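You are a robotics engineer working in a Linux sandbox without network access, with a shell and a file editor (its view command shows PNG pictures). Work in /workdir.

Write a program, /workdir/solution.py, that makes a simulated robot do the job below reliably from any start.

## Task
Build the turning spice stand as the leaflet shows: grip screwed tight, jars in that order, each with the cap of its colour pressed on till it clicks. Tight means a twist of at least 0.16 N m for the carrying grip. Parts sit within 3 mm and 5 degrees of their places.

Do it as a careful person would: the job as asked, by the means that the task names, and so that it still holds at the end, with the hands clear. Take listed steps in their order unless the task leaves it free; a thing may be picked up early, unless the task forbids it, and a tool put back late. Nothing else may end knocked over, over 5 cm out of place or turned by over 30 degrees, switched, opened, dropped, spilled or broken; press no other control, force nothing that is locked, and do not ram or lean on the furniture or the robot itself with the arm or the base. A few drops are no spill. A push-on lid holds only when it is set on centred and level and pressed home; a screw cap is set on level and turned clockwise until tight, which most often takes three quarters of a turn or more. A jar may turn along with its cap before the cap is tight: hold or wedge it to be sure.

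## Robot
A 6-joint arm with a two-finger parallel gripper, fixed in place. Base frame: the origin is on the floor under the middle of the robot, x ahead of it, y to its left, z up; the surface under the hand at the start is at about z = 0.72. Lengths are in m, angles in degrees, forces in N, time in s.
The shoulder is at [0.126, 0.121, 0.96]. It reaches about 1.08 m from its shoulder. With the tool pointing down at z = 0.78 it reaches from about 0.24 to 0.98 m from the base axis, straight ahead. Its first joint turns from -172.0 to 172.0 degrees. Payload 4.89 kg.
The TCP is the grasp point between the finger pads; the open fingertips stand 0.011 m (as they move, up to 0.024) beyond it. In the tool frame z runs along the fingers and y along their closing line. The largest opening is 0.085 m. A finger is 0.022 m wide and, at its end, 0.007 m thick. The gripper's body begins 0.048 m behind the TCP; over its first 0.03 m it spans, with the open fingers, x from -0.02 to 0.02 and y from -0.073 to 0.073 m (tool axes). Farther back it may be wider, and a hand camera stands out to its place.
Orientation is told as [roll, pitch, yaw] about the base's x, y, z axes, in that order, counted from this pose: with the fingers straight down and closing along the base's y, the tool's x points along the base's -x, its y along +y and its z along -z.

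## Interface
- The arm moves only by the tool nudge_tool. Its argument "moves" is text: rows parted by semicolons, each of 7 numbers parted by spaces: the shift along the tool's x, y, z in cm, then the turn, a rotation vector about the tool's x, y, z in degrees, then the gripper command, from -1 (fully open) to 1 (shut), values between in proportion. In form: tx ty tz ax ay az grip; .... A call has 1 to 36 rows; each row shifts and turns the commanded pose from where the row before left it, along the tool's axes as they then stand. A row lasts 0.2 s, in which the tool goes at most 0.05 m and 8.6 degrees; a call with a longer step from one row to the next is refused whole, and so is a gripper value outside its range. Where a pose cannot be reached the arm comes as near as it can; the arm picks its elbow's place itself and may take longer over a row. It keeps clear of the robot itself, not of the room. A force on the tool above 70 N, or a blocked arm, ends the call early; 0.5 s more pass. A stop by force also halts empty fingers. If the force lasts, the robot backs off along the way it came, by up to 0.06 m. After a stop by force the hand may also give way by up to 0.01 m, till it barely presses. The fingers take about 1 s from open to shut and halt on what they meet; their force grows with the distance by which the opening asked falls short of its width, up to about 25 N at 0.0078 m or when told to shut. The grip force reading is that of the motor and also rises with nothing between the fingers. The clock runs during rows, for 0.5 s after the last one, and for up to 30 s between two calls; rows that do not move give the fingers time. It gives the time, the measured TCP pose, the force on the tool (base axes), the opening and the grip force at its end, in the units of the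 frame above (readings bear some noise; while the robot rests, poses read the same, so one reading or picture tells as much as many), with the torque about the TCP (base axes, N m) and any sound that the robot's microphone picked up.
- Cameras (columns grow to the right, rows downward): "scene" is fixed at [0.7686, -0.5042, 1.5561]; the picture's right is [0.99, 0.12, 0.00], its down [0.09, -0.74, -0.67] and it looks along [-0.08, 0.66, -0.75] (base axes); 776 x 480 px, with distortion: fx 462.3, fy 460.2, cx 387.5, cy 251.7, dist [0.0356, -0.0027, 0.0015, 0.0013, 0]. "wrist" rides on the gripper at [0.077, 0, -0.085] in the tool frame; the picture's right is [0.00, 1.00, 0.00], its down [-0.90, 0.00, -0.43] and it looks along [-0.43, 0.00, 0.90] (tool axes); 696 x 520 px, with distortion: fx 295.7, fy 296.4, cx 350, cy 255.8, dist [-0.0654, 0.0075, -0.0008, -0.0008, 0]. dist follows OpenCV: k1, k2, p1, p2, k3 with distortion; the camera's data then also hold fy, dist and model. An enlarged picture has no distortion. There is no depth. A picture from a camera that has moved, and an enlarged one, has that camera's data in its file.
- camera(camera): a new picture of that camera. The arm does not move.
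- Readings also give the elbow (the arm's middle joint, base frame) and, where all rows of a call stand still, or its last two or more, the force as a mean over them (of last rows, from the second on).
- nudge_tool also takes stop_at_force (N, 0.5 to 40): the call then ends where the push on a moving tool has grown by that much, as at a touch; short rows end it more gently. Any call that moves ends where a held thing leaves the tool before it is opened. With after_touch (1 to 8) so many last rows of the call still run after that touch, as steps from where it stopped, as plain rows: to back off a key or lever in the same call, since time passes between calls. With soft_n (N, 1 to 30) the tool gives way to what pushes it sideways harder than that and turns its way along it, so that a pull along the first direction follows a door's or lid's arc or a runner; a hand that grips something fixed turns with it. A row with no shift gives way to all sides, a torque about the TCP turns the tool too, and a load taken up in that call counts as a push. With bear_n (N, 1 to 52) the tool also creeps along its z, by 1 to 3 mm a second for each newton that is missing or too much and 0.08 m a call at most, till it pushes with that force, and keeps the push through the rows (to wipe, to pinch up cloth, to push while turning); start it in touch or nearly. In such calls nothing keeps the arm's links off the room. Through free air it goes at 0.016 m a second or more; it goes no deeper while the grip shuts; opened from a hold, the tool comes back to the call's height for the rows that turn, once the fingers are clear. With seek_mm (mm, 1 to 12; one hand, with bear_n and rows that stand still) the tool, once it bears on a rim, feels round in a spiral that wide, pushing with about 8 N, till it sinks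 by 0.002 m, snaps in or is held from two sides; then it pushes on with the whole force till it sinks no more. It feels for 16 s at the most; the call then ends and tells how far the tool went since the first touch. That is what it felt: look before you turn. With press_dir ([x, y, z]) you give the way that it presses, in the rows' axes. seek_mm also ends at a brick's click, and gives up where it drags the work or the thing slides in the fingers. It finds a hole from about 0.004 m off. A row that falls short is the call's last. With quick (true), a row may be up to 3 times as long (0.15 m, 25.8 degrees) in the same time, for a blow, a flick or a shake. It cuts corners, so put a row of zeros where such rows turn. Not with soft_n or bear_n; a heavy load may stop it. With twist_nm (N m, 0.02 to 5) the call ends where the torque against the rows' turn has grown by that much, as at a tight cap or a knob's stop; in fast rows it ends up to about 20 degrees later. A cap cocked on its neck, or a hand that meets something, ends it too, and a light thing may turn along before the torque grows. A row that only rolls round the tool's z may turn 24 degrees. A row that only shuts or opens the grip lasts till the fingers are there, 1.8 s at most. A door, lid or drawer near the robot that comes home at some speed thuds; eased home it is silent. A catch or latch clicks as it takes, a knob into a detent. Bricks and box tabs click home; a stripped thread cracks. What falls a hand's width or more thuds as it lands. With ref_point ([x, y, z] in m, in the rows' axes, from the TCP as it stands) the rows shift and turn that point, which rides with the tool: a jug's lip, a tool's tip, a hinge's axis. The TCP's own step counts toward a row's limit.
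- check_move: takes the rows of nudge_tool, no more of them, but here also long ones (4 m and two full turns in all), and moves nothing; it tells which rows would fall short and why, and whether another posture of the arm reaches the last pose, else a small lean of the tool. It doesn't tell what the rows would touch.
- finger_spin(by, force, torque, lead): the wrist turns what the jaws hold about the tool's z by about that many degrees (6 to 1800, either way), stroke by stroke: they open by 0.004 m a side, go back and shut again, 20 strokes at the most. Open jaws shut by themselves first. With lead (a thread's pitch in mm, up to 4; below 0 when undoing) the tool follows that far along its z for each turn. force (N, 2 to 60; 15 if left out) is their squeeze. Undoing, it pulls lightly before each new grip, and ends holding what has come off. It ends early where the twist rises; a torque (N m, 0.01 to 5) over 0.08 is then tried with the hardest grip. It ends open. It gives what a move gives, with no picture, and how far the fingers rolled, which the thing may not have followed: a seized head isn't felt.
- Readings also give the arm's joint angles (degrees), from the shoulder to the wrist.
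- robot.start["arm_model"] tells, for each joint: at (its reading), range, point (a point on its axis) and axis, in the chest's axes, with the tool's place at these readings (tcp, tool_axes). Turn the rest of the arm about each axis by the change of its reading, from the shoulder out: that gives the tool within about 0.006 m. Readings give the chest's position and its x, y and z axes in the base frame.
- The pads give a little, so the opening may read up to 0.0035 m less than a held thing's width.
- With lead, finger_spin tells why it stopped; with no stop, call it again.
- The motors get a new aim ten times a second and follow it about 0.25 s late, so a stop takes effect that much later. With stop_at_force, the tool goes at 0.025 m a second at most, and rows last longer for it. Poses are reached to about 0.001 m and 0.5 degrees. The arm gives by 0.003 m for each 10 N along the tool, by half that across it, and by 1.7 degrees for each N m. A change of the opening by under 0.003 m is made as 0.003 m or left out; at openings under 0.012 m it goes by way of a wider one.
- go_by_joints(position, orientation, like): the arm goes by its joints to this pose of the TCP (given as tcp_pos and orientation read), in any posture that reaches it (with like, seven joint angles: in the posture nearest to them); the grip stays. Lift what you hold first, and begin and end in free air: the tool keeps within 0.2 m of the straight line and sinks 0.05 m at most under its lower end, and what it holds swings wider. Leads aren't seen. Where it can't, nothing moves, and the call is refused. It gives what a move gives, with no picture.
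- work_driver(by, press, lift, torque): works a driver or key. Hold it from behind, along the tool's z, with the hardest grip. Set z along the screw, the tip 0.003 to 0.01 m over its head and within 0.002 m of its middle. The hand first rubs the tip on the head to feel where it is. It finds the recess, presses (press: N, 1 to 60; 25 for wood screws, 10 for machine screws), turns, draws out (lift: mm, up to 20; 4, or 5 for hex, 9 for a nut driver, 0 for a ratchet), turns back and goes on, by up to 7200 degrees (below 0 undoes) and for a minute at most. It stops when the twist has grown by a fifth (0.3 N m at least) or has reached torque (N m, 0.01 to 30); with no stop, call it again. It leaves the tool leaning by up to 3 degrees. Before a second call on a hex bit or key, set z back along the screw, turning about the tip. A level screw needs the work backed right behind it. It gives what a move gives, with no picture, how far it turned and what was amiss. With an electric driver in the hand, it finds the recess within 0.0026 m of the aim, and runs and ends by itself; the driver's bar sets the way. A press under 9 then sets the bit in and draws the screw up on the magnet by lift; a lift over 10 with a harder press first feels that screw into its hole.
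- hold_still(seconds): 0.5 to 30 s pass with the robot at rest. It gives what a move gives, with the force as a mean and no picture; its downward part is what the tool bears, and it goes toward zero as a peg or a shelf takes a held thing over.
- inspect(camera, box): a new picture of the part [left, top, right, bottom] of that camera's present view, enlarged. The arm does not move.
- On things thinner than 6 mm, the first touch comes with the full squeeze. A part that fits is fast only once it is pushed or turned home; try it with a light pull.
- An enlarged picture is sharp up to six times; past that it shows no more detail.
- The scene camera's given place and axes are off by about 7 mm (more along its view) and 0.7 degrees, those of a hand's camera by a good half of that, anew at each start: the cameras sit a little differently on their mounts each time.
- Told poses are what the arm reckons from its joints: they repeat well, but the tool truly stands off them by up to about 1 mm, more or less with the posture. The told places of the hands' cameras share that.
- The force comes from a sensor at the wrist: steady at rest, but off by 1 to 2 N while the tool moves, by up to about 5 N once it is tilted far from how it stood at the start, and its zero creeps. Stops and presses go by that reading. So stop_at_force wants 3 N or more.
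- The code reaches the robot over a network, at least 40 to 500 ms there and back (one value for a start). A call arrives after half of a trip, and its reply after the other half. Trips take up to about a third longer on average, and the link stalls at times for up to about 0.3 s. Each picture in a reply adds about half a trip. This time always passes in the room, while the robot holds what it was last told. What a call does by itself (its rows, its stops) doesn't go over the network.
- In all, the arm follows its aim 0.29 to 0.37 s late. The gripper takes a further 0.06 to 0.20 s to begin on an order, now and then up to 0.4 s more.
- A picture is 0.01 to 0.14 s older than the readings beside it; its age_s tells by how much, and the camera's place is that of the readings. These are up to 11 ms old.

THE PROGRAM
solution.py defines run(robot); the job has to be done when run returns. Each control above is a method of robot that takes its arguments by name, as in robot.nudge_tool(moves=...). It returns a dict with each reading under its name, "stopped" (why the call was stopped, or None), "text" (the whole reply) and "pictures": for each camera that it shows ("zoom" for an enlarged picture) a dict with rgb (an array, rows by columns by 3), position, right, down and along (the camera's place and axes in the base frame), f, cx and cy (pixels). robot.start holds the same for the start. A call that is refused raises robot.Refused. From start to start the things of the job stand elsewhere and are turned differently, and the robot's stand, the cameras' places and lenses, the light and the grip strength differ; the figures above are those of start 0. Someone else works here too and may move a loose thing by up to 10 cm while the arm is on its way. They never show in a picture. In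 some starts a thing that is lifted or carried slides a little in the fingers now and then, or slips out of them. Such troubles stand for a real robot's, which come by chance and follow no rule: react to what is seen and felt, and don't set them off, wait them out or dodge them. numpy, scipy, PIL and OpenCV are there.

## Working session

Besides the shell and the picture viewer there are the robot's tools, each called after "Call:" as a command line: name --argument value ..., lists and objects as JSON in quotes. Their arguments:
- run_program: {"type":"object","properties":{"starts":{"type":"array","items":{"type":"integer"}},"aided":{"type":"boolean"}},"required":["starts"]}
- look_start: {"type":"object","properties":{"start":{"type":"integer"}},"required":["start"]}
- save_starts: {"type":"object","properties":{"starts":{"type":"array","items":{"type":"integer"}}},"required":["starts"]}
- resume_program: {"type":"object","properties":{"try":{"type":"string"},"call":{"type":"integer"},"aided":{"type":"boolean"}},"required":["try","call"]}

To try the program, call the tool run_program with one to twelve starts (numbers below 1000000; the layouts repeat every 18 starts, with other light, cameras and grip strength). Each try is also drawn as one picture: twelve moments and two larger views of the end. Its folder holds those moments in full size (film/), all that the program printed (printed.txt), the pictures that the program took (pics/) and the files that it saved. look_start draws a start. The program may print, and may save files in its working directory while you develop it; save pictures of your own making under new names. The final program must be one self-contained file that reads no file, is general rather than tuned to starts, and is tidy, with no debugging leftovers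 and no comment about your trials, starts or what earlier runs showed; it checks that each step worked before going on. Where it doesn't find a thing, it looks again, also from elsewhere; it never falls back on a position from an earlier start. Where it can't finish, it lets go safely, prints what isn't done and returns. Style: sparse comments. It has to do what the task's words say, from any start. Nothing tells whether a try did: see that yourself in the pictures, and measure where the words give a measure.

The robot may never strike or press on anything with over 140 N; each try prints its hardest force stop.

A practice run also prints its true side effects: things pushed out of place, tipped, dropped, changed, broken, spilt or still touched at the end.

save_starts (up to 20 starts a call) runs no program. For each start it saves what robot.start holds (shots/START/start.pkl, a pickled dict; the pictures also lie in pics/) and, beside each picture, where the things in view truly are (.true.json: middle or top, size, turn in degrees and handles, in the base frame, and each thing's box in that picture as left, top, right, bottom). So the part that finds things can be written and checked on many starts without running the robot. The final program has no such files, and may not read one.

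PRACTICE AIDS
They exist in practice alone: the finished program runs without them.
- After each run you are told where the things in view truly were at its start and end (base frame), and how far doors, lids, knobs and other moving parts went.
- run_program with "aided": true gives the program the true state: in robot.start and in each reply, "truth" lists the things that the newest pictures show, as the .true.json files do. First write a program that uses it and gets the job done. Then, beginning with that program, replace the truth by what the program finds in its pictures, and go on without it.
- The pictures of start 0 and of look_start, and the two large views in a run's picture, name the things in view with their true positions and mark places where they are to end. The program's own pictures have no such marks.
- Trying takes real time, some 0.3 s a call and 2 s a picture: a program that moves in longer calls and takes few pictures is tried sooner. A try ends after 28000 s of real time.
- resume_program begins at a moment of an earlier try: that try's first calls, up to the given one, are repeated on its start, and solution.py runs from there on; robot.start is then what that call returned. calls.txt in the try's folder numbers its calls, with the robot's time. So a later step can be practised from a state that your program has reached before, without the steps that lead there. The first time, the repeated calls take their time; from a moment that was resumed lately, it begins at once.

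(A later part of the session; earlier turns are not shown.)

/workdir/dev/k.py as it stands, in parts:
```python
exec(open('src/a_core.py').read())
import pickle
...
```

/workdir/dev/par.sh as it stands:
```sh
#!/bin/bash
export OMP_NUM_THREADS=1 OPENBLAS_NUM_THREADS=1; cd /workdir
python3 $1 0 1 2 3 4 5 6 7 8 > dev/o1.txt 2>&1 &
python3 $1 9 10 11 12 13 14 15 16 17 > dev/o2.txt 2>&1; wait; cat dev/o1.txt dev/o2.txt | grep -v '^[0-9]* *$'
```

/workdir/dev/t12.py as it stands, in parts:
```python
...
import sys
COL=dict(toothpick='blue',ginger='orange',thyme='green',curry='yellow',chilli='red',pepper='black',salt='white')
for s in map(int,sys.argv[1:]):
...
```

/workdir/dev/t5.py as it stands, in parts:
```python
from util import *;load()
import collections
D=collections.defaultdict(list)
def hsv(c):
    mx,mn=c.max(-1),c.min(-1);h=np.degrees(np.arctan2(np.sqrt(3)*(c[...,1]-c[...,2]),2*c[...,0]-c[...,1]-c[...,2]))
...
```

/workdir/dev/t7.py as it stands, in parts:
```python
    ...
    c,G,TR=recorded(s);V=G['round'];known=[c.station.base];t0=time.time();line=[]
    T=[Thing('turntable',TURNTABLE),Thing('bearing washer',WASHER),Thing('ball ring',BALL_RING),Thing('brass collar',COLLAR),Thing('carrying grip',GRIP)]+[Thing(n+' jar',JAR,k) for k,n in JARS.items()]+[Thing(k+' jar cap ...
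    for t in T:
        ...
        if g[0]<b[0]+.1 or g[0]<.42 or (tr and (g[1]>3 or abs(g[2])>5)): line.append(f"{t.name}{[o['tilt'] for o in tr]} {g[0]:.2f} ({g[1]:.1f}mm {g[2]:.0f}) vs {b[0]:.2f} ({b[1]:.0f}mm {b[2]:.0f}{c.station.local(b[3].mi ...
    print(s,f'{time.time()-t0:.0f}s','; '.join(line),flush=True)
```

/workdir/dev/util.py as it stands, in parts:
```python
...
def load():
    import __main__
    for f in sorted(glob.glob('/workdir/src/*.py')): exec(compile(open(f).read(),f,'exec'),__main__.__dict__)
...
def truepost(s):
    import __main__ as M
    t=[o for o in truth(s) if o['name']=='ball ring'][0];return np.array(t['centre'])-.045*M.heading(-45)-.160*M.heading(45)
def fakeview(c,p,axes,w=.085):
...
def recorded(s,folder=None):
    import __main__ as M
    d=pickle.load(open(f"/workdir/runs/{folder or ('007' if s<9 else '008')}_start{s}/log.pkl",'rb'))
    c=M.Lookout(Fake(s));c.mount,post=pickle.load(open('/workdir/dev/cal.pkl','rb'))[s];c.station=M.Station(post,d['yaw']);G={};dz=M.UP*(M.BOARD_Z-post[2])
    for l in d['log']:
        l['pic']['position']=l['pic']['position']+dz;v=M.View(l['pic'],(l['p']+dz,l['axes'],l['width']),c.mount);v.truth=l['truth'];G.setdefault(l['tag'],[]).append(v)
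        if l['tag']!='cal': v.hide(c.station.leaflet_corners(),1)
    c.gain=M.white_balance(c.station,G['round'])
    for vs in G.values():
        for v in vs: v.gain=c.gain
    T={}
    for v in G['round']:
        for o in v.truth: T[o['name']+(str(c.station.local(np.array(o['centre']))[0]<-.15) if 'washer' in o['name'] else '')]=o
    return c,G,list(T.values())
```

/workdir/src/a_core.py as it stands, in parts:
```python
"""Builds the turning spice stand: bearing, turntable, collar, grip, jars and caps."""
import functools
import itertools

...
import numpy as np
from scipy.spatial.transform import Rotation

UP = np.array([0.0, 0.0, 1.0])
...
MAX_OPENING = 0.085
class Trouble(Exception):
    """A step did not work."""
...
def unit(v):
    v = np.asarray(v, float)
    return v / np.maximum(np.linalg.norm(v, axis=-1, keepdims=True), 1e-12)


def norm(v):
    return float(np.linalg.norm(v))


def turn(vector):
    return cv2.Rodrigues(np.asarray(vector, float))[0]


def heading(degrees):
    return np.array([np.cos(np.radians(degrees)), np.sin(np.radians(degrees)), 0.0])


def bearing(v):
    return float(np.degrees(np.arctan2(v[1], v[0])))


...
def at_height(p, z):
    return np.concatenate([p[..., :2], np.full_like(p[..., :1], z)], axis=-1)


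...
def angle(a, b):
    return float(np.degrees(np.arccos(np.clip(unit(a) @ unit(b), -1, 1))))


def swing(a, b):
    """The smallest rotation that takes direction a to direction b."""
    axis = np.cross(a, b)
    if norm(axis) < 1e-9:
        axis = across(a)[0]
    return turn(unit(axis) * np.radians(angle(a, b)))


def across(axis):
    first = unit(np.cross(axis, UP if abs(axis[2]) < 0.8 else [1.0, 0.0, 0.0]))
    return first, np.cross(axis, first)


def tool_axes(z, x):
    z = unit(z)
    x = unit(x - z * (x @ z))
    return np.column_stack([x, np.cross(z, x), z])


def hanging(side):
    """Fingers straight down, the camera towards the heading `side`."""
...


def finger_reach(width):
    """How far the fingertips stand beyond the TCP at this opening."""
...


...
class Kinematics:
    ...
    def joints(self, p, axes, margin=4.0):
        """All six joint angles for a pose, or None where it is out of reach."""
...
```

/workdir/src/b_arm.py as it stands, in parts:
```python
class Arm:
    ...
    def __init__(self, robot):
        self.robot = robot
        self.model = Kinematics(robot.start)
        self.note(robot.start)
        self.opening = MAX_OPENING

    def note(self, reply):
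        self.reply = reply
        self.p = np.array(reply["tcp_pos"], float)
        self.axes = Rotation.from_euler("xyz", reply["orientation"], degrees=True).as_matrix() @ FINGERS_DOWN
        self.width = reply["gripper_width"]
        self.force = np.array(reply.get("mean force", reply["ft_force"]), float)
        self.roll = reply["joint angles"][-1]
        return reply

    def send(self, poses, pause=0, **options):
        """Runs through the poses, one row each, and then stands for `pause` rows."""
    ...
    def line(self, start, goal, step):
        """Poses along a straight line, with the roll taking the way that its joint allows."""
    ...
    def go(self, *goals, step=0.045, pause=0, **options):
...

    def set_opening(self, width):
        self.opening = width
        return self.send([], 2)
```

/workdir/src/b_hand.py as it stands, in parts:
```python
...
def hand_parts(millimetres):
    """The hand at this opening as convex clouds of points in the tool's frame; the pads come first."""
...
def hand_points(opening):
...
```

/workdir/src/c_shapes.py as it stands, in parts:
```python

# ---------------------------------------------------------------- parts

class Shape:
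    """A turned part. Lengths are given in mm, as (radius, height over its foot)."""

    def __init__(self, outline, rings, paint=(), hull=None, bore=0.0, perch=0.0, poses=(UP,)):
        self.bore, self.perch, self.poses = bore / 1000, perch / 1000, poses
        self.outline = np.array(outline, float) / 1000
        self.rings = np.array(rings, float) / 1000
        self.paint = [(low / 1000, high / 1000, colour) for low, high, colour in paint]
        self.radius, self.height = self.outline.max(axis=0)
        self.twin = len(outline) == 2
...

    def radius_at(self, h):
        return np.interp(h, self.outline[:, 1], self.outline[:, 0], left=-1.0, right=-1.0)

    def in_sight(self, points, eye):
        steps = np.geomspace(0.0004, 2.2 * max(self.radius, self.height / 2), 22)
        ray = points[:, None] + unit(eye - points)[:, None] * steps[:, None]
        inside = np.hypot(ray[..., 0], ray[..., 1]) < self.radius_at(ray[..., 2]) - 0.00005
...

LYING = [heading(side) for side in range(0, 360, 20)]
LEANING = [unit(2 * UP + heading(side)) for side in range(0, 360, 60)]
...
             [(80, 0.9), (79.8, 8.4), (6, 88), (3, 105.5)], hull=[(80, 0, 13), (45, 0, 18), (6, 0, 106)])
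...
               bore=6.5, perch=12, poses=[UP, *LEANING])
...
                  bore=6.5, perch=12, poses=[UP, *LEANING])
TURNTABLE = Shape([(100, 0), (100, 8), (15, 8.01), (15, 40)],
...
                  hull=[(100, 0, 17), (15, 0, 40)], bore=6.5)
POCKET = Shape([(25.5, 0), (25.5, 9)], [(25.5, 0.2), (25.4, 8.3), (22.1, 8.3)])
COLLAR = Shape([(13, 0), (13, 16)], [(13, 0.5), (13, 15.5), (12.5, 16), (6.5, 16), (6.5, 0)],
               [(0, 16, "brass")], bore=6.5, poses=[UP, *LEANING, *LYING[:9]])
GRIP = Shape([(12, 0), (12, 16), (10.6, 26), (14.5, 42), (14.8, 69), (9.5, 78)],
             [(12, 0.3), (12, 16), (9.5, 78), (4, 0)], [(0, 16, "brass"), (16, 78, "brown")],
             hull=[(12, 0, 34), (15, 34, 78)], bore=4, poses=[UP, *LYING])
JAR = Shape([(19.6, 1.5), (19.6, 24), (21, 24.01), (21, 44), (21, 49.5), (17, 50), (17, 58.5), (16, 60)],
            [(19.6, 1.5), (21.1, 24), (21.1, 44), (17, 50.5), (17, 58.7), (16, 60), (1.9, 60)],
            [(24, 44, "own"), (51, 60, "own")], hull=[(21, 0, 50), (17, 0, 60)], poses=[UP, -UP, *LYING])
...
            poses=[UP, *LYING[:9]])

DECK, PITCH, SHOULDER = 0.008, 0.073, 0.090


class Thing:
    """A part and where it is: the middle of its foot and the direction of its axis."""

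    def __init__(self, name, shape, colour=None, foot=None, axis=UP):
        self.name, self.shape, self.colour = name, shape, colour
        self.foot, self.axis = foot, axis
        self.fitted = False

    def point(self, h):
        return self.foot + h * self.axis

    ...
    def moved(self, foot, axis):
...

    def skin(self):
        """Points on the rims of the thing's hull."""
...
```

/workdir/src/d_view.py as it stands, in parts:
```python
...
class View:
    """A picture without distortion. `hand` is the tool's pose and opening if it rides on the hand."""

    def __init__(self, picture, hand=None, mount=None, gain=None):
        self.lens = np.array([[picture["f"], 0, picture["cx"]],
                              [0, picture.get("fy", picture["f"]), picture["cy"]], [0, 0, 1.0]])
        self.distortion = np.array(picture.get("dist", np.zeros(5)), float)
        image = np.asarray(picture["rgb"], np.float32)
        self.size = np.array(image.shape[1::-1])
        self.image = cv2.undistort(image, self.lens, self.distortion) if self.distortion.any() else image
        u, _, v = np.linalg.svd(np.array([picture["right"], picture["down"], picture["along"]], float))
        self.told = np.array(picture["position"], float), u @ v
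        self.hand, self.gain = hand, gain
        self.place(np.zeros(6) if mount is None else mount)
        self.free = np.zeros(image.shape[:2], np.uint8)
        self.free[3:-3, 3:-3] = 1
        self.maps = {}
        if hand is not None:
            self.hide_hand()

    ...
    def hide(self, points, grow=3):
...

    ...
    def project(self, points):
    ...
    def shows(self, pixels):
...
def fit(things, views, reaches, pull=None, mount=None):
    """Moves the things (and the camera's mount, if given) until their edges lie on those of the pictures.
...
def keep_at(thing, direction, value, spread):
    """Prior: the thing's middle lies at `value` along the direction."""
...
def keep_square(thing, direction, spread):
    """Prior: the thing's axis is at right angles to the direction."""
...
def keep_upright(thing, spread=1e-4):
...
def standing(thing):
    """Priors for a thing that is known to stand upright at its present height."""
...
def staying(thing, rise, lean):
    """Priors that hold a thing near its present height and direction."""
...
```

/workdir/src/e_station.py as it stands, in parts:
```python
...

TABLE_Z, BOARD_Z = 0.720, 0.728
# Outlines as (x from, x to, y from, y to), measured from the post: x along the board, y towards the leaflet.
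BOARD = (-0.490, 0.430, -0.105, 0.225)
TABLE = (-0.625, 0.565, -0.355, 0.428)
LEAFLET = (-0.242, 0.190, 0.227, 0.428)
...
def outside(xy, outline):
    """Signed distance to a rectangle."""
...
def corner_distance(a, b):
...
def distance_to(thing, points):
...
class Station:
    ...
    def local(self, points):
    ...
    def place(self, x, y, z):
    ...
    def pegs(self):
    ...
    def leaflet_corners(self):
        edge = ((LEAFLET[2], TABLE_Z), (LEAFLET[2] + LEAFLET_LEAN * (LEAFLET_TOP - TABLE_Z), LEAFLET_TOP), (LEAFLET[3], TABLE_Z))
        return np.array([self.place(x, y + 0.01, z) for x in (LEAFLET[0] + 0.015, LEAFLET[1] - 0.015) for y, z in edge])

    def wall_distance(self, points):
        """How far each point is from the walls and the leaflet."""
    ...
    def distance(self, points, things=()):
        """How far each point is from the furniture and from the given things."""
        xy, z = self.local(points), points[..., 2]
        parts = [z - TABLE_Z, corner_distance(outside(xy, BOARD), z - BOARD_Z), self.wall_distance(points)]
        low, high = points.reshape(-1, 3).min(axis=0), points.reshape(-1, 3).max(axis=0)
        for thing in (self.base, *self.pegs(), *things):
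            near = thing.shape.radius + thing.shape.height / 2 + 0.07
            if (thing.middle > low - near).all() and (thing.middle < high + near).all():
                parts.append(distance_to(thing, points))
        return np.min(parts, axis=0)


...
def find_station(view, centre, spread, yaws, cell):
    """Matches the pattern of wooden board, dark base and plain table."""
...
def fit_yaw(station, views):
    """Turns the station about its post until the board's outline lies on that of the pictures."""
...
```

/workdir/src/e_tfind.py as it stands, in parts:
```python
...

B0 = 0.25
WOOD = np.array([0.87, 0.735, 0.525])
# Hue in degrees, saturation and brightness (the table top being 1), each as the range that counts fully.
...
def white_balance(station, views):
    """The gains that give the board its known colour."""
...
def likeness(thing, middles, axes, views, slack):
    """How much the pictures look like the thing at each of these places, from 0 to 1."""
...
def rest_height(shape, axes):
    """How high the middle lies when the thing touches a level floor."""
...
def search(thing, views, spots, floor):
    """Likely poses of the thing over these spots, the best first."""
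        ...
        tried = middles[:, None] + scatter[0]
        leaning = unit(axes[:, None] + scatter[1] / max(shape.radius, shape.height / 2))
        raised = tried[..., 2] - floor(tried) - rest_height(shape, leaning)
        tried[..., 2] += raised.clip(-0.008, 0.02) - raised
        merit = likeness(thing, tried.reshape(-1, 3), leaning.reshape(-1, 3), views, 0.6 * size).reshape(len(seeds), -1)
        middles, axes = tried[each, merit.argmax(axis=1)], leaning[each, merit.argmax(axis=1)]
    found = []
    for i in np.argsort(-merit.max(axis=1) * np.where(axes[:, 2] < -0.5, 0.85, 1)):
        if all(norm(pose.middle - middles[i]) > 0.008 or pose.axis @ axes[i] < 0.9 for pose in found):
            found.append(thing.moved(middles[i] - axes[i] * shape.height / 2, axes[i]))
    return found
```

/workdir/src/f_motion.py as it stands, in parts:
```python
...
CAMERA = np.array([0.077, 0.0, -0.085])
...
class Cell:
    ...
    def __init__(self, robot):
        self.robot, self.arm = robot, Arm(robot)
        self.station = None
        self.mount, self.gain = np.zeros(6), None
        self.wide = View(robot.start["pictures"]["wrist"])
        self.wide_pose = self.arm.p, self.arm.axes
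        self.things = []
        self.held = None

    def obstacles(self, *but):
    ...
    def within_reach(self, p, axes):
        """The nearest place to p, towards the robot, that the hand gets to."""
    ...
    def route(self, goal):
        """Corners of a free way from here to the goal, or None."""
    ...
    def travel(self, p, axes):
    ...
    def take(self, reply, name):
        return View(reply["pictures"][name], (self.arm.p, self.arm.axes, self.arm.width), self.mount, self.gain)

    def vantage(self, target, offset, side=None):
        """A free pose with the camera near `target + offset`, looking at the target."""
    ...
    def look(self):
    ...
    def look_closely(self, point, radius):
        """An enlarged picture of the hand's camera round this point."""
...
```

```bash
cd /workdir && python3 - <<'E'
s=open('src/a_core.py').read()
s=s.replace('from scipy.spatial.transform import Rotation','from scipy.optimize import linear_sum_assignment\nfrom scipy.spatial.transform import Rotation')
s=s.replace('import functools\n','import collections\nimport functools\n')
open('src/a_core.py','w').write(s)

s=open('src/b_arm.py').read()
s=s.replace('''        self.note(robot.start)
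        self.opening = MAX_OPENING
''','''        self.offset = np.zeros(3)
        self.opening = MAX_OPENING
        self.note(robot.start)
''')
s=s.replace('np.array(reply["tcp_pos"], float)','np.array(reply["tcp_pos"], float) + self.offset')
s=s.replace('''        self.force = np.array(reply.get("mean force", reply["ft_force"]), float)
        self.roll = reply["joint angles"][-1]
''','')
s=s.replace('''    def set_opening(self, width):
        self.opening = width
        return self.send([], 2)
''','''    def set_opening(self, width):
        self.opening = width
        return self.send([], 1)

    def roll_to(self, p, axes):
        """How far the last joint has to turn for this pose, or None where that is out of reach."""
        here, there = self.model.joints(self.p, self.axes, margin=-1.0), self.model.joints(p, axes)
        if there is None:
            return None
        return 0.0 if here is None else abs(there[5] - here[5])
''')
open('src/b_arm.py','w').write(s)

open('src/c_shapes.py','w').write('''

# ---------------------------------------------------------------- parts

class Shape:
    """A turned part. Lengths are given in mm, as (radius, height over its foot).

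    `rings` are its visible edges, `paint` its coloured zones and `hull` cylinders that enclose it.
    `holds` are ways to grip it: the height of the contact and how far the fingertips go past that."""

    def __init__(self, outline, rings, paint=(), hull=None, bore=0, perch=0, poses=(UP,), width=0, holds=()):
        self.outline, self.rings, self.holds = (np.array(a, float) / 1000 for a in (outline, rings, holds))
        self.paint = [(low / 1000, high / 1000, colour) for low, high, colour in paint]
        self.bore, self.perch, self.width, self.poses = bore / 1000, perch / 1000, width / 1000, poses
        self.radius, self.height = self.outline.max(axis=0)
        self.size = np.hypot(self.radius, self.height / 2)
        self.reversible = len(outline) == 2
        self.hull = np.array(hull, float) / 1000 if hull else np.array([(self.radius, 0.0, self.height)])

'''+(lambda s:s[s.index('    def radius_at'):s.index('LYING =')])(open('src/c_shapes.py').read())+'''LYING = [heading(side) for side in range(0, 360, 20)]
LEANING = [unit(2 * UP + heading(side)) for side in range(0, 360, 60)]
BASE = Shape([(80, 0), (80, 8.4), (78, 9.4), (6, 14.4), (6, 88), (4, 89.5), (4, 104.5), (3, 105.5)],
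             [(80, 0.9), (79.8, 8.4), (6, 88), (3, 105.5)], hull=[(80, 0, 11), (45, 0, 15), (6, 0, 106)])
WASHER = Shape([(25, 0), (25, 4)], [(25, 0.5), (25, 3.5), (24.5, 4), (6.5, 4), (6.5, 0)], [(0, 4, "steel")],
               bore=6.5, perch=12, poses=[UP, *LEANING], width=50, holds=[(2, 6), (2, 1.2)])
BALL_RING = Shape([(25, 0), (25, 6)], [(25, 0.5), (25, 5.5), (24.5, 6), (6.5, 6), (6.5, 0)], [(0, 6, "brass")],
                  bore=6.5, perch=12, poses=[UP, *LEANING], width=50, holds=[(3, 6), (3, 2.2)])
TURNTABLE = Shape([(100, 0), (100, 8), (15, 8.01), (15, 40)],
                  [(100, 0.5), (100, 7.6), (15, 8.01), (14.8, 39.8), (6.5, 40), (6.5, 0)], [(0, 40, "grey")],
                  hull=[(100, 0, 8), (15, 0, 40)], bore=6.5, width=30, holds=[(25, 10), (28, 6)])
POCKET = Shape([(25.5, 0), (25.5, 9)], [(25.5, 0.2), (25.4, 8.3), (22.1, 8.3)], [(0, 9, "grey")], bore=22)
COLLAR = Shape([(13, 0), (13, 16)], [(13, 0.5), (13, 15.5), (12.5, 16), (6.5, 16), (6.5, 0)], [(0, 16, "brass")],
               bore=6.5, poses=[UP, *LEANING, *LYING[:9]], width=26, holds=[(8, 5), (9, 2)])
GRIP = Shape([(12, 0), (12, 16), (10.6, 26), (14.5, 42), (14.8, 69), (9.5, 78)],
             [(12, 0.3), (12, 16), (9.5, 78), (4, 0)], [(0, 16, "brass"), (16, 78, "brown")],
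             hull=[(12, 0, 34), (15, 34, 78)], bore=4, poses=[UP, *LYING], width=29.5,
             holds=[(55, 15), (54, 7), (52, 3.5)])
JAR = Shape([(19.6, 1.5), (19.6, 24), (21, 24.01), (21, 44), (21, 49.5), (17, 50), (17, 58.5), (16, 60)],
            [(19.6, 1.5), (21.1, 24), (21.1, 44), (17, 50.5), (17, 58.7), (16, 60), (1.9, 60)],
            [(24, 44, "own"), (51, 60, "own")], hull=[(21, 0, 50), (17, 0, 60)], poses=[UP, -UP, *LYING], width=42,
            holds=[(38, 8), (40, 3.5)])
CAP = Shape([(21, 0), (21, 14.3), (19.5, 16)], [(21, 0.3), (21, 14.3), (19.5, 16), (17.5, 0)], [(0, 16, "own")],
            poses=[UP, -UP, *LEANING, *LYING], width=42, holds=[(8, 5), (9, 2)])


'''+(lambda s:s[s.index('class Thing'):])(open('src/c_shapes.py').read()).replace('self.fitted = False','self.built = False'))

s=open('src/e_tfind.py').read()
s=s.replace('B0 = 0.25\n','CHANCE = 0.25  # how well an edge of the model agrees with the picture at a wrong place\n').replace('B0','CHANCE')
s=s.replace('''        if all(norm(pose.middle - middles[i]) > 0.008 or pose.axis @ axes[i] < 0.9 for pose in found):
''','''        near = [pose for pose in found if norm(pose.middle - middles[i]) < 0.02]
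        if len(near) < 4 and all(norm(pose.middle - middles[i]) > 0.008 or pose.axis @ axes[i] < 0.9 for pose in near):
''')
open('src/e_tfind.py','w').write(s)

s=open('src/e_station.py').read()
s=s.replace('''        return np.array([self.place(x, y + 0.01, z) for x in (LEAFLET[0] + 0.015, LEAFLET[1] - 0.015) for y, z in edge])''','''        return np.array([self.place(x, y, z) for x in LEAFLET[:2] for y, z in edge])''')
s=s.replace('''        """How far each point is from the furniture and from the given things."""''','''        """How far each point is from the furniture and the given things; height over the table counts threefold."""''')
s=s.replace('[z - TABLE_Z, corner_distance(outside(xy, BOARD), z - BOARD_Z), self','[3 * (z - TABLE_Z), corner_distance(outside(xy, BOARD), 3 * (z - BOARD_Z)), self')
open('src/e_station.py','w').write(s)

s=open('src/d_view.py').read()
s=s.replace('hand=None, mount=None, gain=None):','hand=None, mount=None, gain=None, offset=0.0):')
s=s.replace('np.array(picture["position"], float), u @ v','np.array(picture["position"], float) + offset, u @ v')
open('src/d_view.py','w').write(s)

s=open('src/f_motion.py').read()
s=s.replace('''        return View(reply["pictures"][name], (self.arm.p, self.arm.axes, self.arm.width), self.mount, self.gain)''','''        hand = self.arm.p, self.arm.axes, self.arm.width
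        return View(reply["pictures"][name], hand, self.mount, self.gain, self.arm.offset)''')
s=s.replace('''        self.held = None
''','''        self.carried = self.held = None  # the thing in the hand, and its pose in the tool's frame
''')
open('src/f_motion.py','w').write(s)
E
cat > src/g_look.py <<'E'


# ---------------------------------------------------------------- looking round

# Where the camera looks on its round (x, y from the post) and which way it faces there.
ROUND = ((0.2, 0.1, 0), (0.38, 0.26, 90), (0.47, 0.05, 0), (0.36, -0.1, -90), (0, -0.15, -90), (-0.36, -0.1, -90),
         (-0.52, 0.08, 180), (-0.46, 0.26, 90), (-0.22, 0.1, 180), (0, 0.1, -90))
WIDE = (0.025,) * 4 + (0.015,) * 3
COARSE = (0.008,) * 4 + (0.004,) * 3
FINE = (0.003, 0.003, 0.002, 0.002, 0.001, 0.001, 0.0006, 0.0006)
SEEN, SURE = 0.3, 0.4


def score(thing, views, pull, reaches=FINE):
    """Fits the thing to the pictures and tells how well they show it."""
    quality = fit([thing], views, reaches, pull)[0]
    return float(np.sqrt(quality * likeness(thing, thing.middle[None], thing.axis[None], views, 0.0008)[0]))


def settle(thing, views):
    """Refines a rough pose; a thing that stands flat is set upright on what bears it. Returns the score."""
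    merit = 0.92 * score(thing, views, staying(thing, 0.004, 0.3))
    if thing.shape.reversible and thing.axis[2] < 0:
        thing.foot, thing.axis = thing.point(thing.shape.height), -thing.axis
    top, tilt = thing.point(thing.shape.height), thing.tilt
    for level in sorted({TABLE_Z, BOARD_Z, BOARD_Z + thing.shape.perch}):
        if tilt < 25 and abs(top[2] - thing.shape.height - level) < 0.005:
            stood = thing.moved(at_height(top, level), UP)
            other = score(stood, views, standing(stood))
            if other > merit:
                thing.foot, thing.axis, merit = stood.foot, UP, other
    return merit * (0.85 if thing.tilt > 135 or 38 < thing.tilt < 60 else 1.0)


class Lookout(Cell):
    """Finds the station and the parts."""

    def find_base(self):
        """Finds the station in the scene camera, then the post and the hand camera's mount from close by."""
        scene = View(self.robot.start["pictures"]["scene"])
        for attempt in range(3):
            centre = scene.eye + scene.axes[2] * (BOARD_Z - scene.eye[2]) / scene.axes[2][2]
            self.station = find_station(scene, centre, 0.3, bearing(centre) - 90 + np.arange(-75, 76, 2.0), 0.01)
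            self.travel(self.station.place(0, 0, 0.96 + 0.04 * attempt), hanging(self.station.yaw - 90))
            if self.calibrate():
                return
            self.mount[:] = 0
            self.travel(at_height(self.wide_pose[0] * 0.9, 1.0 + 0.1 * attempt), self.wide_pose[1])
            scene = View(self.robot.camera(camera="scene")["pictures"]["scene"])
        raise Trouble("the base is not to be seen")

    def calibrate(self):
        views = [self.look()]
        self.station = find_station(views[0], self.station.base.foot, 0.07, [self.station.yaw], 0.005)
        base = self.station.base
        if fit([base], views, WIDE + COARSE, standing(base))[0] < 0.3:
            return False
        for side, lean in ((-180, 0), (-90, -28), (-90, 22), (-10, 0)):
            axes = hanging(self.station.yaw + side)
            axes = turn(axes[:, 1] * np.radians(lean)) @ axes
            pose = base.point(0.042) - 0.13 * axes[:, 2], axes
            if self.route(pose) is not None:
                self.travel(*pose)
                views.append(self.look())
        fit([base], views, WIDE + COARSE, standing(base), self.mount)
        fit([base], views, COARSE + FINE + (0.0005,) * 3, keep_upright, self.mount)
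        if min(fit([base.moved(base.foot, UP)], [view], [0.0005])[0] for view in views) < 0.45:
            return False
        self.gain = white_balance(self.station, views[:1])
        self.arm.offset = UP * (BOARD_Z - base.foot[2])
        self.arm.note(self.arm.reply)
        base.foot, base.axis = at_height(base.foot, BOARD_Z), UP
        return True

    def look_from(self, target, offset, side=None):
        self.travel(*self.vantage(target, offset, side))
        view = self.look()
        view.hide(self.station.leaflet_corners(), 1)
        return view

    def look_about(self, target, distance, count=3):
        """Pictures of a place from several sides."""
        sights = [unit(UP + 0.55 * heading(self.station.yaw + 90 + side)) for side in range(15, 360, 30)]
        room = np.array([self.station.wall_distance(target + np.outer((0.06, 0.12, distance), sight)).min()
                         for sight in sights])
        free = np.flatnonzero(room >= min(0.025, np.median(room)))
        picks = free[np.linspace(0, len(free), count, endpoint=False).astype(int) + len(free) // (2 * count)]
        return [self.look_from(target, distance * sights[i]) for i in picks]

    def floor(self, points):
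        """The height of what a loose thing would lie on."""
        level, radius = self.station.floor(points), np.linalg.norm(self.station.local(points), axis=-1)
        if any(thing.built and thing.shape is TURNTABLE for thing in self.things):
            return np.where(radius < TURNTABLE.radius, DECK_Z + 0.005, level)
        return np.where(radius < BASE.radius, BOARD_Z + 0.012, level)

    def spots(self, taken, centre=None, radius=None):
        """A grid over the table, or over a circle on it, without the places that are taken."""
        x, y = np.meshgrid(np.arange(*TABLE[:2], 0.005), np.arange(*TABLE[2:], 0.005))
        spots = self.station.base.foot + np.column_stack([x.ravel(), y.ravel()]) @ self.station.axes
        if centre is not None:
            spots = spots[np.linalg.norm((spots - centre)[:, :2], axis=1) < radius]
        spots[:, 2] = self.floor(spots) + 0.004
        free = self.station.wall_distance(spots) > 0.008
        for thing in taken:
            free &= distance_to(thing, spots) > 0
        return spots[free]

    def candidates(self, thing, views, spots, taken):
        """Poses in which the pictures show the thing, as (score, pose), the best first."""
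        found = []
        for pose in search(thing, views, spots, self.floor)[:8]:
            merit = settle(pose, [view for view in views if view.shows(view.project(pose.skin())).mean() > 0.3])
            free = all(distance_to(other, pose.middle) > 0 for other in taken)
            if merit > SEEN and free and self.station.wall_distance(pose.skin()).min() > -0.012:
                found.append((merit, pose))
        return sorted(found, key=lambda entry: -entry[0])

    def go_round(self, shift=0):
        """Pictures of the whole table; another shift gives other points of view."""
        aside = 0.07 * heading(137.0 * shift) * (shift > 0)
        return [self.look_from(self.station.place(x, y, BOARD_Z), 0.33 * UP + aside, self.station.yaw + side)
                for x, y, side in ROUND]

    def identify(self, views):
        """Finds all loose parts; each place goes to one part only."""
        loose = [thing for thing in self.things if not thing.built and thing is not self.carried]
        taken = [thing for thing in self.things if thing.built]
        for group in ([t for t in loose if t.shape is TURNTABLE], [t for t in loose if t.shape is not TURNTABLE]):
            spots, places, poses = self.spots(taken), [], {}
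            merits = np.zeros((len(group), 8 * len(group)))
            for i, thing in enumerate(group):
                thing.foot = None
                for merit, pose in self.candidates(thing, views, spots, taken):
                    j = next((j for j, place in enumerate(places) if norm(place - pose.middle) < 0.028), len(places))
                    places[j:j + 1] = places[j:j + 1] or [pose.middle]
                    if merit > merits[i, j]:
                        merits[i, j], poses[i, j] = merit, pose
            for i, j in zip(*linear_sum_assignment(-merits)):
                if (i, j) in poses:
                    group[i].foot, group[i].axis = poses[i, j].foot, poses[i, j].axis
                    taken.append(group[i])

    def look_for(self, thing, radius):
        """Finds the thing within the radius of where it was."""
        taken = self.obstacles(thing)
        views = self.look_about(thing.middle, 0.17 + radius + 0.5 * thing.shape.radius)
        found = self.candidates(thing, views, self.spots(taken, thing.middle, radius), taken)
        if found and found[0][0] > (SURE if radius < 0.05 else SEEN):
            thing.foot, thing.axis = found[0][1].foot, found[0][1].axis
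            return True
        return False

    def locate(self, thing, moved=False):
        """Looks closely at the thing, and round about for it if it has gone."""
        if not moved and self.look_for(thing, 0.03):
            return
        if not (self.look_for(thing, 0.14) and (self.stands_plainly(thing) or self.look_for(thing, 0.03))):
            raise Trouble(f"the {thing.name} is not where it was")

    def stands_plainly(self, thing):
        """Whether it stands upright, far from the board's edge, where it might lean."""
        edge = abs(outside(self.station.local(thing.foot), BOARD))
        return thing.tilt < 0.1 and (edge > 0.045 or thing.shape is TURNTABLE)
E
cat > src/h_handle.py <<'E'


# ---------------------------------------------------------------- picking up and putting down

Grasp = collections.namedtuple("Grasp", "cost p axes opening back rest")
AS_IT_IS, STANDING, LAID = range(3)  # how a gripped thing can be put down: in its place, or first aside
SLANTS = (0, 12, 20, 28, 35, 40, 45, 50, 55, 62, 70, 80, 90, 100, 110, 118, 125, 130, 135, 140, 145)


def upward(held, rest):
    """The direction in the tool's frame that points up when the held thing stands or lies."""
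    return unit(held.axis * held.axis[2] - UP) if rest == LAID else held.axis


def way_to_rest(held):
    """Whether the hand can stand the thing on the table, or only lay it down; None if neither."""
    points = hand_points(held.shape.width)
    for rest in (STANDING, LAID):
        up = upward(held, rest)
        spare = ((points - held.middle) @ up).min() + rest_height(held.shape, UP * (up @ held.axis))
        if angle(up, -UP) < 64 and spare > (0.0005 if angle(up, -UP) < 30 else 0.003):
            return rest
    return None


class Handler(Lookout):
    """Grips the parts, and stands up or moves those that cannot be fitted as they lie."""

    def holding(self):
        """The held thing as it stands in the room."""
        return self.held.moved(self.arm.p + self.arm.axes @ self.held.foot, self.arm.axes @ self.held.axis)

    def grasps(self, thing):
        """All ways to close the fingers across the thing, with what each would cost in free space."""
        shape, (first, second) = thing.shape, across(thing.axis)
        for slant, sign, (rank, (height, depth)) in itertools.product(SLANTS, (1, -1), enumerate(shape.holds)):
            if (slant == 0 and sign < 0) or (depth > 0.01 and slant > 0):
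                continue
            axis = np.array([-sign * np.sin(np.radians(slant)), 0, -np.cos(np.radians(slant))])
            held = thing.moved(UP * (finger_reach(shape.width) - depth) - height * axis, axis)
            rest = way_to_rest(held) if slant else AS_IT_IS
            if rest is None or distance_to(held, hand_points(shape.width + 0.008)).min() < 0.002:
                continue
            for side in np.radians(np.arange(0, 360, 7.5)):
                radial = np.cos(side) * first + np.sin(side) * second
                axes = tool_axes(-thing.axis, sign * radial) @ swing(axis, -UP)
                tilt = angle(axes[:, 2], -UP)
                if tilt < 64:
                    cost = 25 * rest + 0.3 * max(tilt, angle(upward(held, rest), -UP)) + 4 * rank
                    yield cost, thing.foot - axes @ held.foot, axes, rest

    def plan_grasp(self, thing):
        shape, others, best = thing.shape, self.obstacles(thing), None
        pads = np.vstack(hand_parts(round(shape.width * 1000))[:4])
        for cost, p, axes, rest in sorted(self.grasps(thing), key=lambda grasp: grasp[0]):
            if best and cost > best.cost:
                break
            z = axes[:, 2]
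            back = max(0.06, finger_reach(shape.width) + 0.025 - ((thing.skin() - p) @ z).min())
            roll = self.arm.roll_to(p, axes)
            if roll is None or self.arm.roll_to(p - back * z, axes) is None:
                continue
            sight = np.linspace(thing.middle, p - back * z + axes @ CAMERA, 12)[3:]
            cost += 0.01 * roll + 500 * max(0.0, 0.02 - self.station.distance(sight, others).min())
            way = [(p - s * z, axes) for s in np.linspace(0, back, 5)]
            for gap, extra in ((0.008, 0), (0.005, 4), (0.0035, 10)):
                opening = shape.width + 2 * gap
                room = self.room(way, np.vstack([hand_points(opening), pads]), others).min()
                total = cost + extra + 4000 * max(0.0, 0.008 - room) + 100 * max(0.0, 0.02 - room)
                if room > 0.001 and (best is None or total < best.cost):
                    best = Grasp(total, p, axes, opening, back, rest)
                if room > 0.007 or room < -0.012:
                    break
        if best is None:
            raise Trouble(f"no way to grip the {thing.name}")
        return best

    def pick(self, thing, grasp):
        """Grips the thing if it is still there."""
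        axes, z = grasp.axes, grasp.axes[:, 2]
        self.arm.opening = grasp.opening
        self.travel(grasp.p - grasp.back * z, axes)
        seen = thing.moved(thing.foot, thing.axis)
        view = self.look_closely(thing.middle, thing.shape.size + 0.008)
        pull = standing(seen) if thing.tilt < 0.1 else staying(seen, 0.0001, 0.003)
        if score(seen, [view], pull) < SURE or norm(seen.middle - thing.middle) > 0.005:
            return False
        p = grasp.p + seen.middle - thing.middle
        thing.foot = thing.foot + seen.middle - thing.middle
        self.arm.go((p - (grasp.back - 0.01) * z, axes))
        self.arm.go((p, axes), step=0.005, stop_at_force=7)
        if norm(self.arm.p - p) > 0.003:
            raise Trouble(f"the fingers met something on the way to the {thing.name}")
        self.arm.set_opening(0.0)
        if not -0.0055 < self.arm.width - thing.shape.width < 0.003:
            self.arm.set_opening(grasp.opening)
            raise Trouble(f"the fingers missed the {thing.name}")
        foot, axis = self.arm.axes.T @ (thing.foot - self.arm.p), self.arm.axes.T @ thing.axis
        self.carried, self.held = thing, thing.moved(foot * [1, 0, 1], axis * [1, 0, 1])
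        thing.foot = None
        return True

    def check_hold(self):
        if self.arm.width < self.held.shape.width - 0.007:
            raise Trouble(f"the {self.held.name} slipped out")

    def measure_held(self):
        """Sees how the thing sits in the fingers; it may have slid."""
        self.check_hold()
        (x, y, z), tied = self.arm.axes.T, self.holding()
        view = self.look_closely(tied.middle, tied.shape.size + 0.012)
        grid = np.array(list(itertools.product(np.arange(-10, 11, 2), np.arange(-10, 21, 2), np.arange(-30, 31, 5))))
        middles = tied.middle + (grid[:, :1] * x + grid[:, 1:2] * z) / 1000
        lean, sideways = np.radians(grid[:, 2:]), np.cross(y, tied.axis)
        axes = np.cos(lean) * tied.axis + np.sin(lean) * sideways
        best = likeness(tied, middles, axes, [view], 0.0015).argmax()
        free = tied.moved(middles[best] - axes[best] * tied.shape.height / 2, axes[best])
        centre, depth = self.arm.p @ y, tied.middle @ z

        def between_pads(t):
            return [keep_at(t, y, centre, 0.0002), keep_square(t, y, 0.002)]

        def as_gripped(t):
            return between_pads(t) + [keep_at(t, z, depth, 0.00005), keep_square(t, sideways, 0.0005)]

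        merits = score(tied, [view], as_gripped), score(free, [view], between_pads) - 0.06
        if max(merits) < SEEN:
            raise Trouble(f"the {tied.name} is not to be seen in the fingers")
        seen = tied if merits[0] >= merits[1] else free
        foot, axis = self.arm.axes.T @ (seen.foot - self.arm.p), self.arm.axes.T @ seen.axis
        self.held = seen.moved(foot * [1, 0, 1], axis * [1, 0, 1])

    def pose_for(self, foot, side):
        """The pose that has the held thing upright on this spot, the camera towards the side."""
        axes = hanging(side) @ swing(self.held.axis, -UP)
        return foot - axes @ self.held.foot, axes

    def resting_pose(self, spot, side, rest):
        up = upward(self.held, rest)
        axes = hanging(side) @ swing(up, -UP)
        middle = spot + UP * rest_height(self.held.shape, axes @ self.held.axis)
        return middle - axes @ self.held.middle, axes

    def plan_rest(self, rest):
        """A free, level spot for the held thing, and the side for the camera there."""
        shape, things, best = self.held.shape, self.obstacles(), (np.inf, None, None)
        grid = itertools.product(np.arange(-0.45, 0.4, 0.03), (-0.23, -0.2, -0.17, -0.06, -0.03, 0, 0.03, 0.06, 0.09))
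        spots = np.array([self.station.place(x, y, BOARD_Z if y > BOARD[2] else TABLE_Z) for x, y in grid])
        edge = np.abs(outside(self.station.local(spots), BOARD)) - shape.size
        space = np.min([distance_to(thing, at_height(spots, thing.middle[2]))
                        for thing in things + self.station.pegs()], axis=0) - shape.size
        space = np.minimum(space, np.linalg.norm(self.station.local(spots), axis=1) - 0.125 - shape.size)
        costs = (np.linalg.norm(spots - self.arm.p, axis=1) + 8 * np.maximum(0.07 - space, 0)
                 + 8 * np.maximum(0.02 - edge, 0) + 3 * np.maximum(np.linalg.norm(spots[:, :2], axis=1) - 0.85, 0))
        points = hand_points(shape.width + 0.016)
        for i in [i for i in np.argsort(costs) if space[i] > 0.005 and edge[i] > -0.03][:40]:
            for side in range(0, 360, 20) if costs[i] < best[0] else ():
                p, axes = self.resting_pose(spots[i], side, rest)
                way = [(p, axes), (p + 0.03 * UP, axes), (p - 0.06 * axes[:, 2], axes)]
                rolls = [self.arm.roll_to(*pose) for pose in way]
                if None not in rolls:
                    room = self.room([(q + 0.006 * UP, axes) for q, _ in way], points, things).min()
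                    cost = costs[i] + 0.0005 * rolls[0] + 30 * max(0.0, 0.02 - room)
                    if room > 0.004 and cost < best[0]:
                        best = cost, spots[i], side
        if best[1] is None:
            raise Trouble(f"no room to put the {self.held.name} down")
        return best[1:]

    def set_aside(self, rest):
        spot, side = self.plan_rest(rest)
        self.travel(*self.resting_pose(spot + 0.03 * UP, side, rest))
        self.measure_held()
        self.arm.go(self.resting_pose(spot + 0.015 * UP, side, rest))
        self.arm.go(self.resting_pose(spot - 0.004 * UP, side, rest), step=0.002, stop_at_force=4)
        self.check_hold()
        put = self.holding()
        if put.middle[2] - rest_height(put.shape, put.axis) > spot[2] + 0.006:
            raise Trouble(f"something is in the way of the {put.name}")
        thing = self.let_go(0.016)
        if rest == STANDING:
            thing.foot, thing.axis = at_height(put.foot, spot[2]), UP

    def let_go(self, gap):
        """Opens the fingers by the gap and draws them off the thing."""
        thing, put = self.carried, self.holding()
        thing.foot, thing.axis = put.foot, put.axis
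        self.carried = self.held = None
        self.arm.set_opening(thing.shape.width + gap)
        p, axes = self.arm.p, self.arm.axes
        back = finger_reach(self.arm.width) + 0.012 - ((thing.skin() - p) @ axes[:, 2]).min()
        self.arm.go((p - max(back, 0.02) * axes[:, 2], axes), step=0.012)
        return thing

    def fetch(self, thing, any_way=False):
        """Gets the thing into the hand, upright along the fingers unless any way will do."""
        if thing.foot is None:
            raise Trouble(f"the {thing.name} has not been found")
        known = self.stands_plainly(thing)
        for _ in range(7):
            if not known:
                self.locate(thing)
            grasp = self.plan_grasp(thing)
            if not self.pick(thing, grasp):
                self.locate(thing, moved=known)
                known = True
            elif grasp.rest == AS_IT_IS or any_way:
                return
            else:
                self.set_aside(grasp.rest)
                known = grasp.rest == STANDING
        raise Trouble(f"the {thing.name} could not be taken up")
E
cat > src/i_job.py <<'E'


# ---------------------------------------------------------------- the job

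# Clockwise from above, as on the leaflet.
JARS = (("toothpick", "blue"), ("ginger", "orange"), ("thyme", "green"), ("curry", "yellow"),
        ("chilli", "red"), ("pepper", "black"), ("salt", "white"))
STACK = (("lower washer", WASHER), ("ball ring", BALL_RING), ("upper washer", WASHER),
         ("turntable", TURNTABLE), ("brass collar", COLLAR))
PALM = 0.049
TORQUE, THREAD_PITCH = 0.25, 1.25


def heard_click(reply):
    return any(line.startswith("heard") and ("snap" in line or "click" in line) for line in reply["text"].split("\n"))


class Builder(Handler):
    """The steps of the leaflet, each with its check."""

    def __init__(self, robot):
        super().__init__(robot)
        self.stack = [Thing(name, shape) for name, shape in STACK]
        self.grip = Thing("carrying grip", GRIP)
        self.jars = [Thing(f"{name} jar", JAR, colour) for name, colour in JARS]
        self.caps = [Thing(f"{colour} cap", CAP, colour) for _, colour in JARS]
        self.things = [*self.stack, self.grip, *self.jars, *self.caps]
        self.turned = 0.0
        self.rounds = 0

    def on_post(self, z):
        return at_height(self.station.base.foot, z)

    def seat(self, thing):
        """Where the thing's foot belongs."""
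        if thing in self.jars or thing in self.caps:
            index = [colour for _, colour in JARS].index(thing.colour)
            z = DECK_Z + (CAP_SEAT if thing.shape is CAP else 0.0)
            return self.on_post(z) + PITCH * heading(self.turned - index * 360 / len(JARS))
        return self.on_post(STACK_Z + sum(part.shape.height for part in self.things[:self.things.index(thing)]))

    def mark_built(self, thing):
        thing.foot, thing.axis, thing.built = self.seat(thing), UP, True

    def best_side(self, foot, wanted, gap):
        """The heading for the camera, near the wanted one, that leaves the hand most room at this seat."""
        points, options = hand_points(self.held.shape.width + gap), []
        for change in range(-90, 91, 6):
            way = [self.pose_for(foot + rise * UP, wanted + change) for rise in (0.0, 0.03, 0.07, 0.11)]
            if all(self.arm.model.joints(*pose, margin=7.0) is not None for pose in way):
                room = self.room(way, points, self.obstacles()).min()
                options.append((min(room, 0.007) - 4e-5 * abs(change), wanted + change))
        if not options:
            raise Trouble(f"the place of the {self.held.name} is out of reach")
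        return max(options)[1]

    def hover(self, foot, side):
        self.travel(*self.pose_for(foot, side))
        self.measure_held()
        if angle(self.held.axis, -UP) > 10:
            raise Trouble(f"the {self.held.name} has turned in the fingers")

    def lower(self, entry, depth, side, force=6):
        """Aims the held thing just over the entry and lowers it till it bears. Returns its foot's height."""
        self.arm.go(self.pose_for(entry + 0.012 * UP, side), step=0.012, pause=1)
        self.arm.go(self.pose_for(entry + 0.004 * UP, side), pause=1)
        self.check_hold()
        self.arm.go(self.pose_for(at_height(entry, depth), side), step=0.003, stop_at_force=force)
        self.check_hold()
        return self.holding().foot[2]

    def feel_in(self):
        self.arm.send([], 3, bear_n=8, seek_mm=4)
        self.check_hold()
        return self.holding().foot[2]

    def on_its_seat(self, thing, views, rise=0.0025):
        seen = thing.moved(self.seat(thing), UP)

        def round_post(t):
            return [keep_at(t, way, self.station.base.foot @ way, 0.0002) for way in self.station.axes]

        merit = score(seen, views, lambda t: round_post(t) + keep_upright(t, 0.02))
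        return merit > SURE and abs(seen.foot[2] - self.seat(thing)[2]) < rise and seen.tilt < 5

    def look_at_post(self, thing):
        offset = (0.19 + thing.shape.radius) * unit(UP + 0.75 * heading(self.station.yaw - 90))
        return [self.look_from(self.seat(thing) + UP * thing.shape.height / 2, offset)]

    def clear_the_post(self):
        """Moves away what would be under the turntable."""
        for thing in self.obstacles():
            near = np.linalg.norm(self.station.local(thing.skin()), axis=1).min() < TURNTABLE.radius + 0.012
            if near and not thing.built and thing.shape is not TURNTABLE:
                self.fetch(thing, any_way=True)
                self.set_aside(way_to_rest(self.held) or STANDING)

    def thread(self, thing):
        """Puts a part of the stack over the post."""
        if thing.shape is TURNTABLE:
            self.clear_the_post()
        self.fetch(thing)
        top, seat = self.on_post(POST_TOP), self.seat(thing)
        side = self.best_side(top, self.station.yaw - 90, 0.012)
        self.hover(top + 0.016 * UP, side)
        depth = max(seat[2] - 0.003, POST_TOP + 0.003 - PALM - self.held.foot[2])
        enough = max(depth, seat[2]) + 0.008
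        if self.lower(top, depth, side) > enough and self.feel_in() > enough:
            raise Trouble(f"the {thing.name} did not go over the post")
        self.let_go(0.012)
        thing.foot, thing.axis = seat, UP
        self.arm.go((at_height(self.arm.p, max(self.arm.p[2], POST_TOP + 0.035)), self.arm.axes))
        if not self.on_its_seat(thing, self.look_at_post(thing)):
            raise Trouble(f"the {thing.name} is not on its seat")
        self.mark_built(thing)

    def screw_on(self, grip):
        self.fetch(grip)
        top = self.on_post(POST_TOP)
        side = self.best_side(top, self.station.yaw - 90, 0.012)
        self.hover(top + 0.016 * UP, side)
        if abs(self.lower(top, POST_TOP - 0.02, side, force=5) - POST_TOP) > 0.02:
            raise Trouble("the grip did not meet the thread")
        tight = False
        for _ in range(4):
            reply = self.arm.note(self.robot.finger_spin(by=1800, force=20, torque=TORQUE, lead=THREAD_PITCH))
            tight = "twist" in (reply["stopped"] or "")
            if tight or self.holding().foot[2] < self.seat(grip)[2] - 0.006:
                break
        self.let_go(0.016)
        grip.foot, grip.axis = self.seat(grip), UP
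        if not (self.on_its_seat(grip, self.look_at_post(grip)) and tight):
            raise Trouble("the grip is not tight")
        self.mark_built(grip)

    def top_of_pocket(self, index):
        """What is seen from above at a pocket."""
        jar, cap = self.jars[index], self.caps[index]
        if jar.built:
            return (cap, DECK_Z + CAP_SEAT) if cap.built else (jar, DECK_Z)
        return Thing("pocket", POCKET), DECK_Z

    def find_pockets(self, views):
        """Sees how the turntable is turned."""
        for spread, step, slack in ((180, 1.0, 0.002), (1.5, 0.1, 0.0008)):
            turns, merit = self.turned + np.arange(-spread, spread, step), 0.0
            for index in range(len(JARS)):
                thing, z = self.top_of_pocket(index)
                middles = [self.on_post(z + thing.shape.height / 2) + PITCH * heading(side)
                           for side in turns - index * 360 / len(JARS)]
                merit = merit + likeness(thing, np.array(middles), np.tile(UP, (len(turns), 1)), views, slack)
            self.turned = turns[merit.argmax()]
        for thing in self.jars + self.caps:
            if thing.built:
                self.mark_built(thing)

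    def look_at_stand(self):
        views = [self.look_from(self.on_post(DECK_Z), 0.31 * UP)]
        self.find_pockets(views)
        return views

    def aim_at(self, target, height):
        """Looks past the held thing at its target. Returns the point at this height on the target's axis."""
        view = self.look_closely(target.middle, target.shape.size + 0.012)
        view.hide(self.holding().skin())
        expected = target.point(height)
        if score(target, [view], staying(target, 0.0002, 0.005), (0.005,) * 2 + FINE) < SEEN:
            raise Trouble("the turntable has turned")
        return at_height(target.point(height), expected[2])

    def set_jar(self, jar):
        if not any(other.built for other in self.jars):
            self.look_at_stand()
        self.fetch(jar)
        seat = self.seat(jar)
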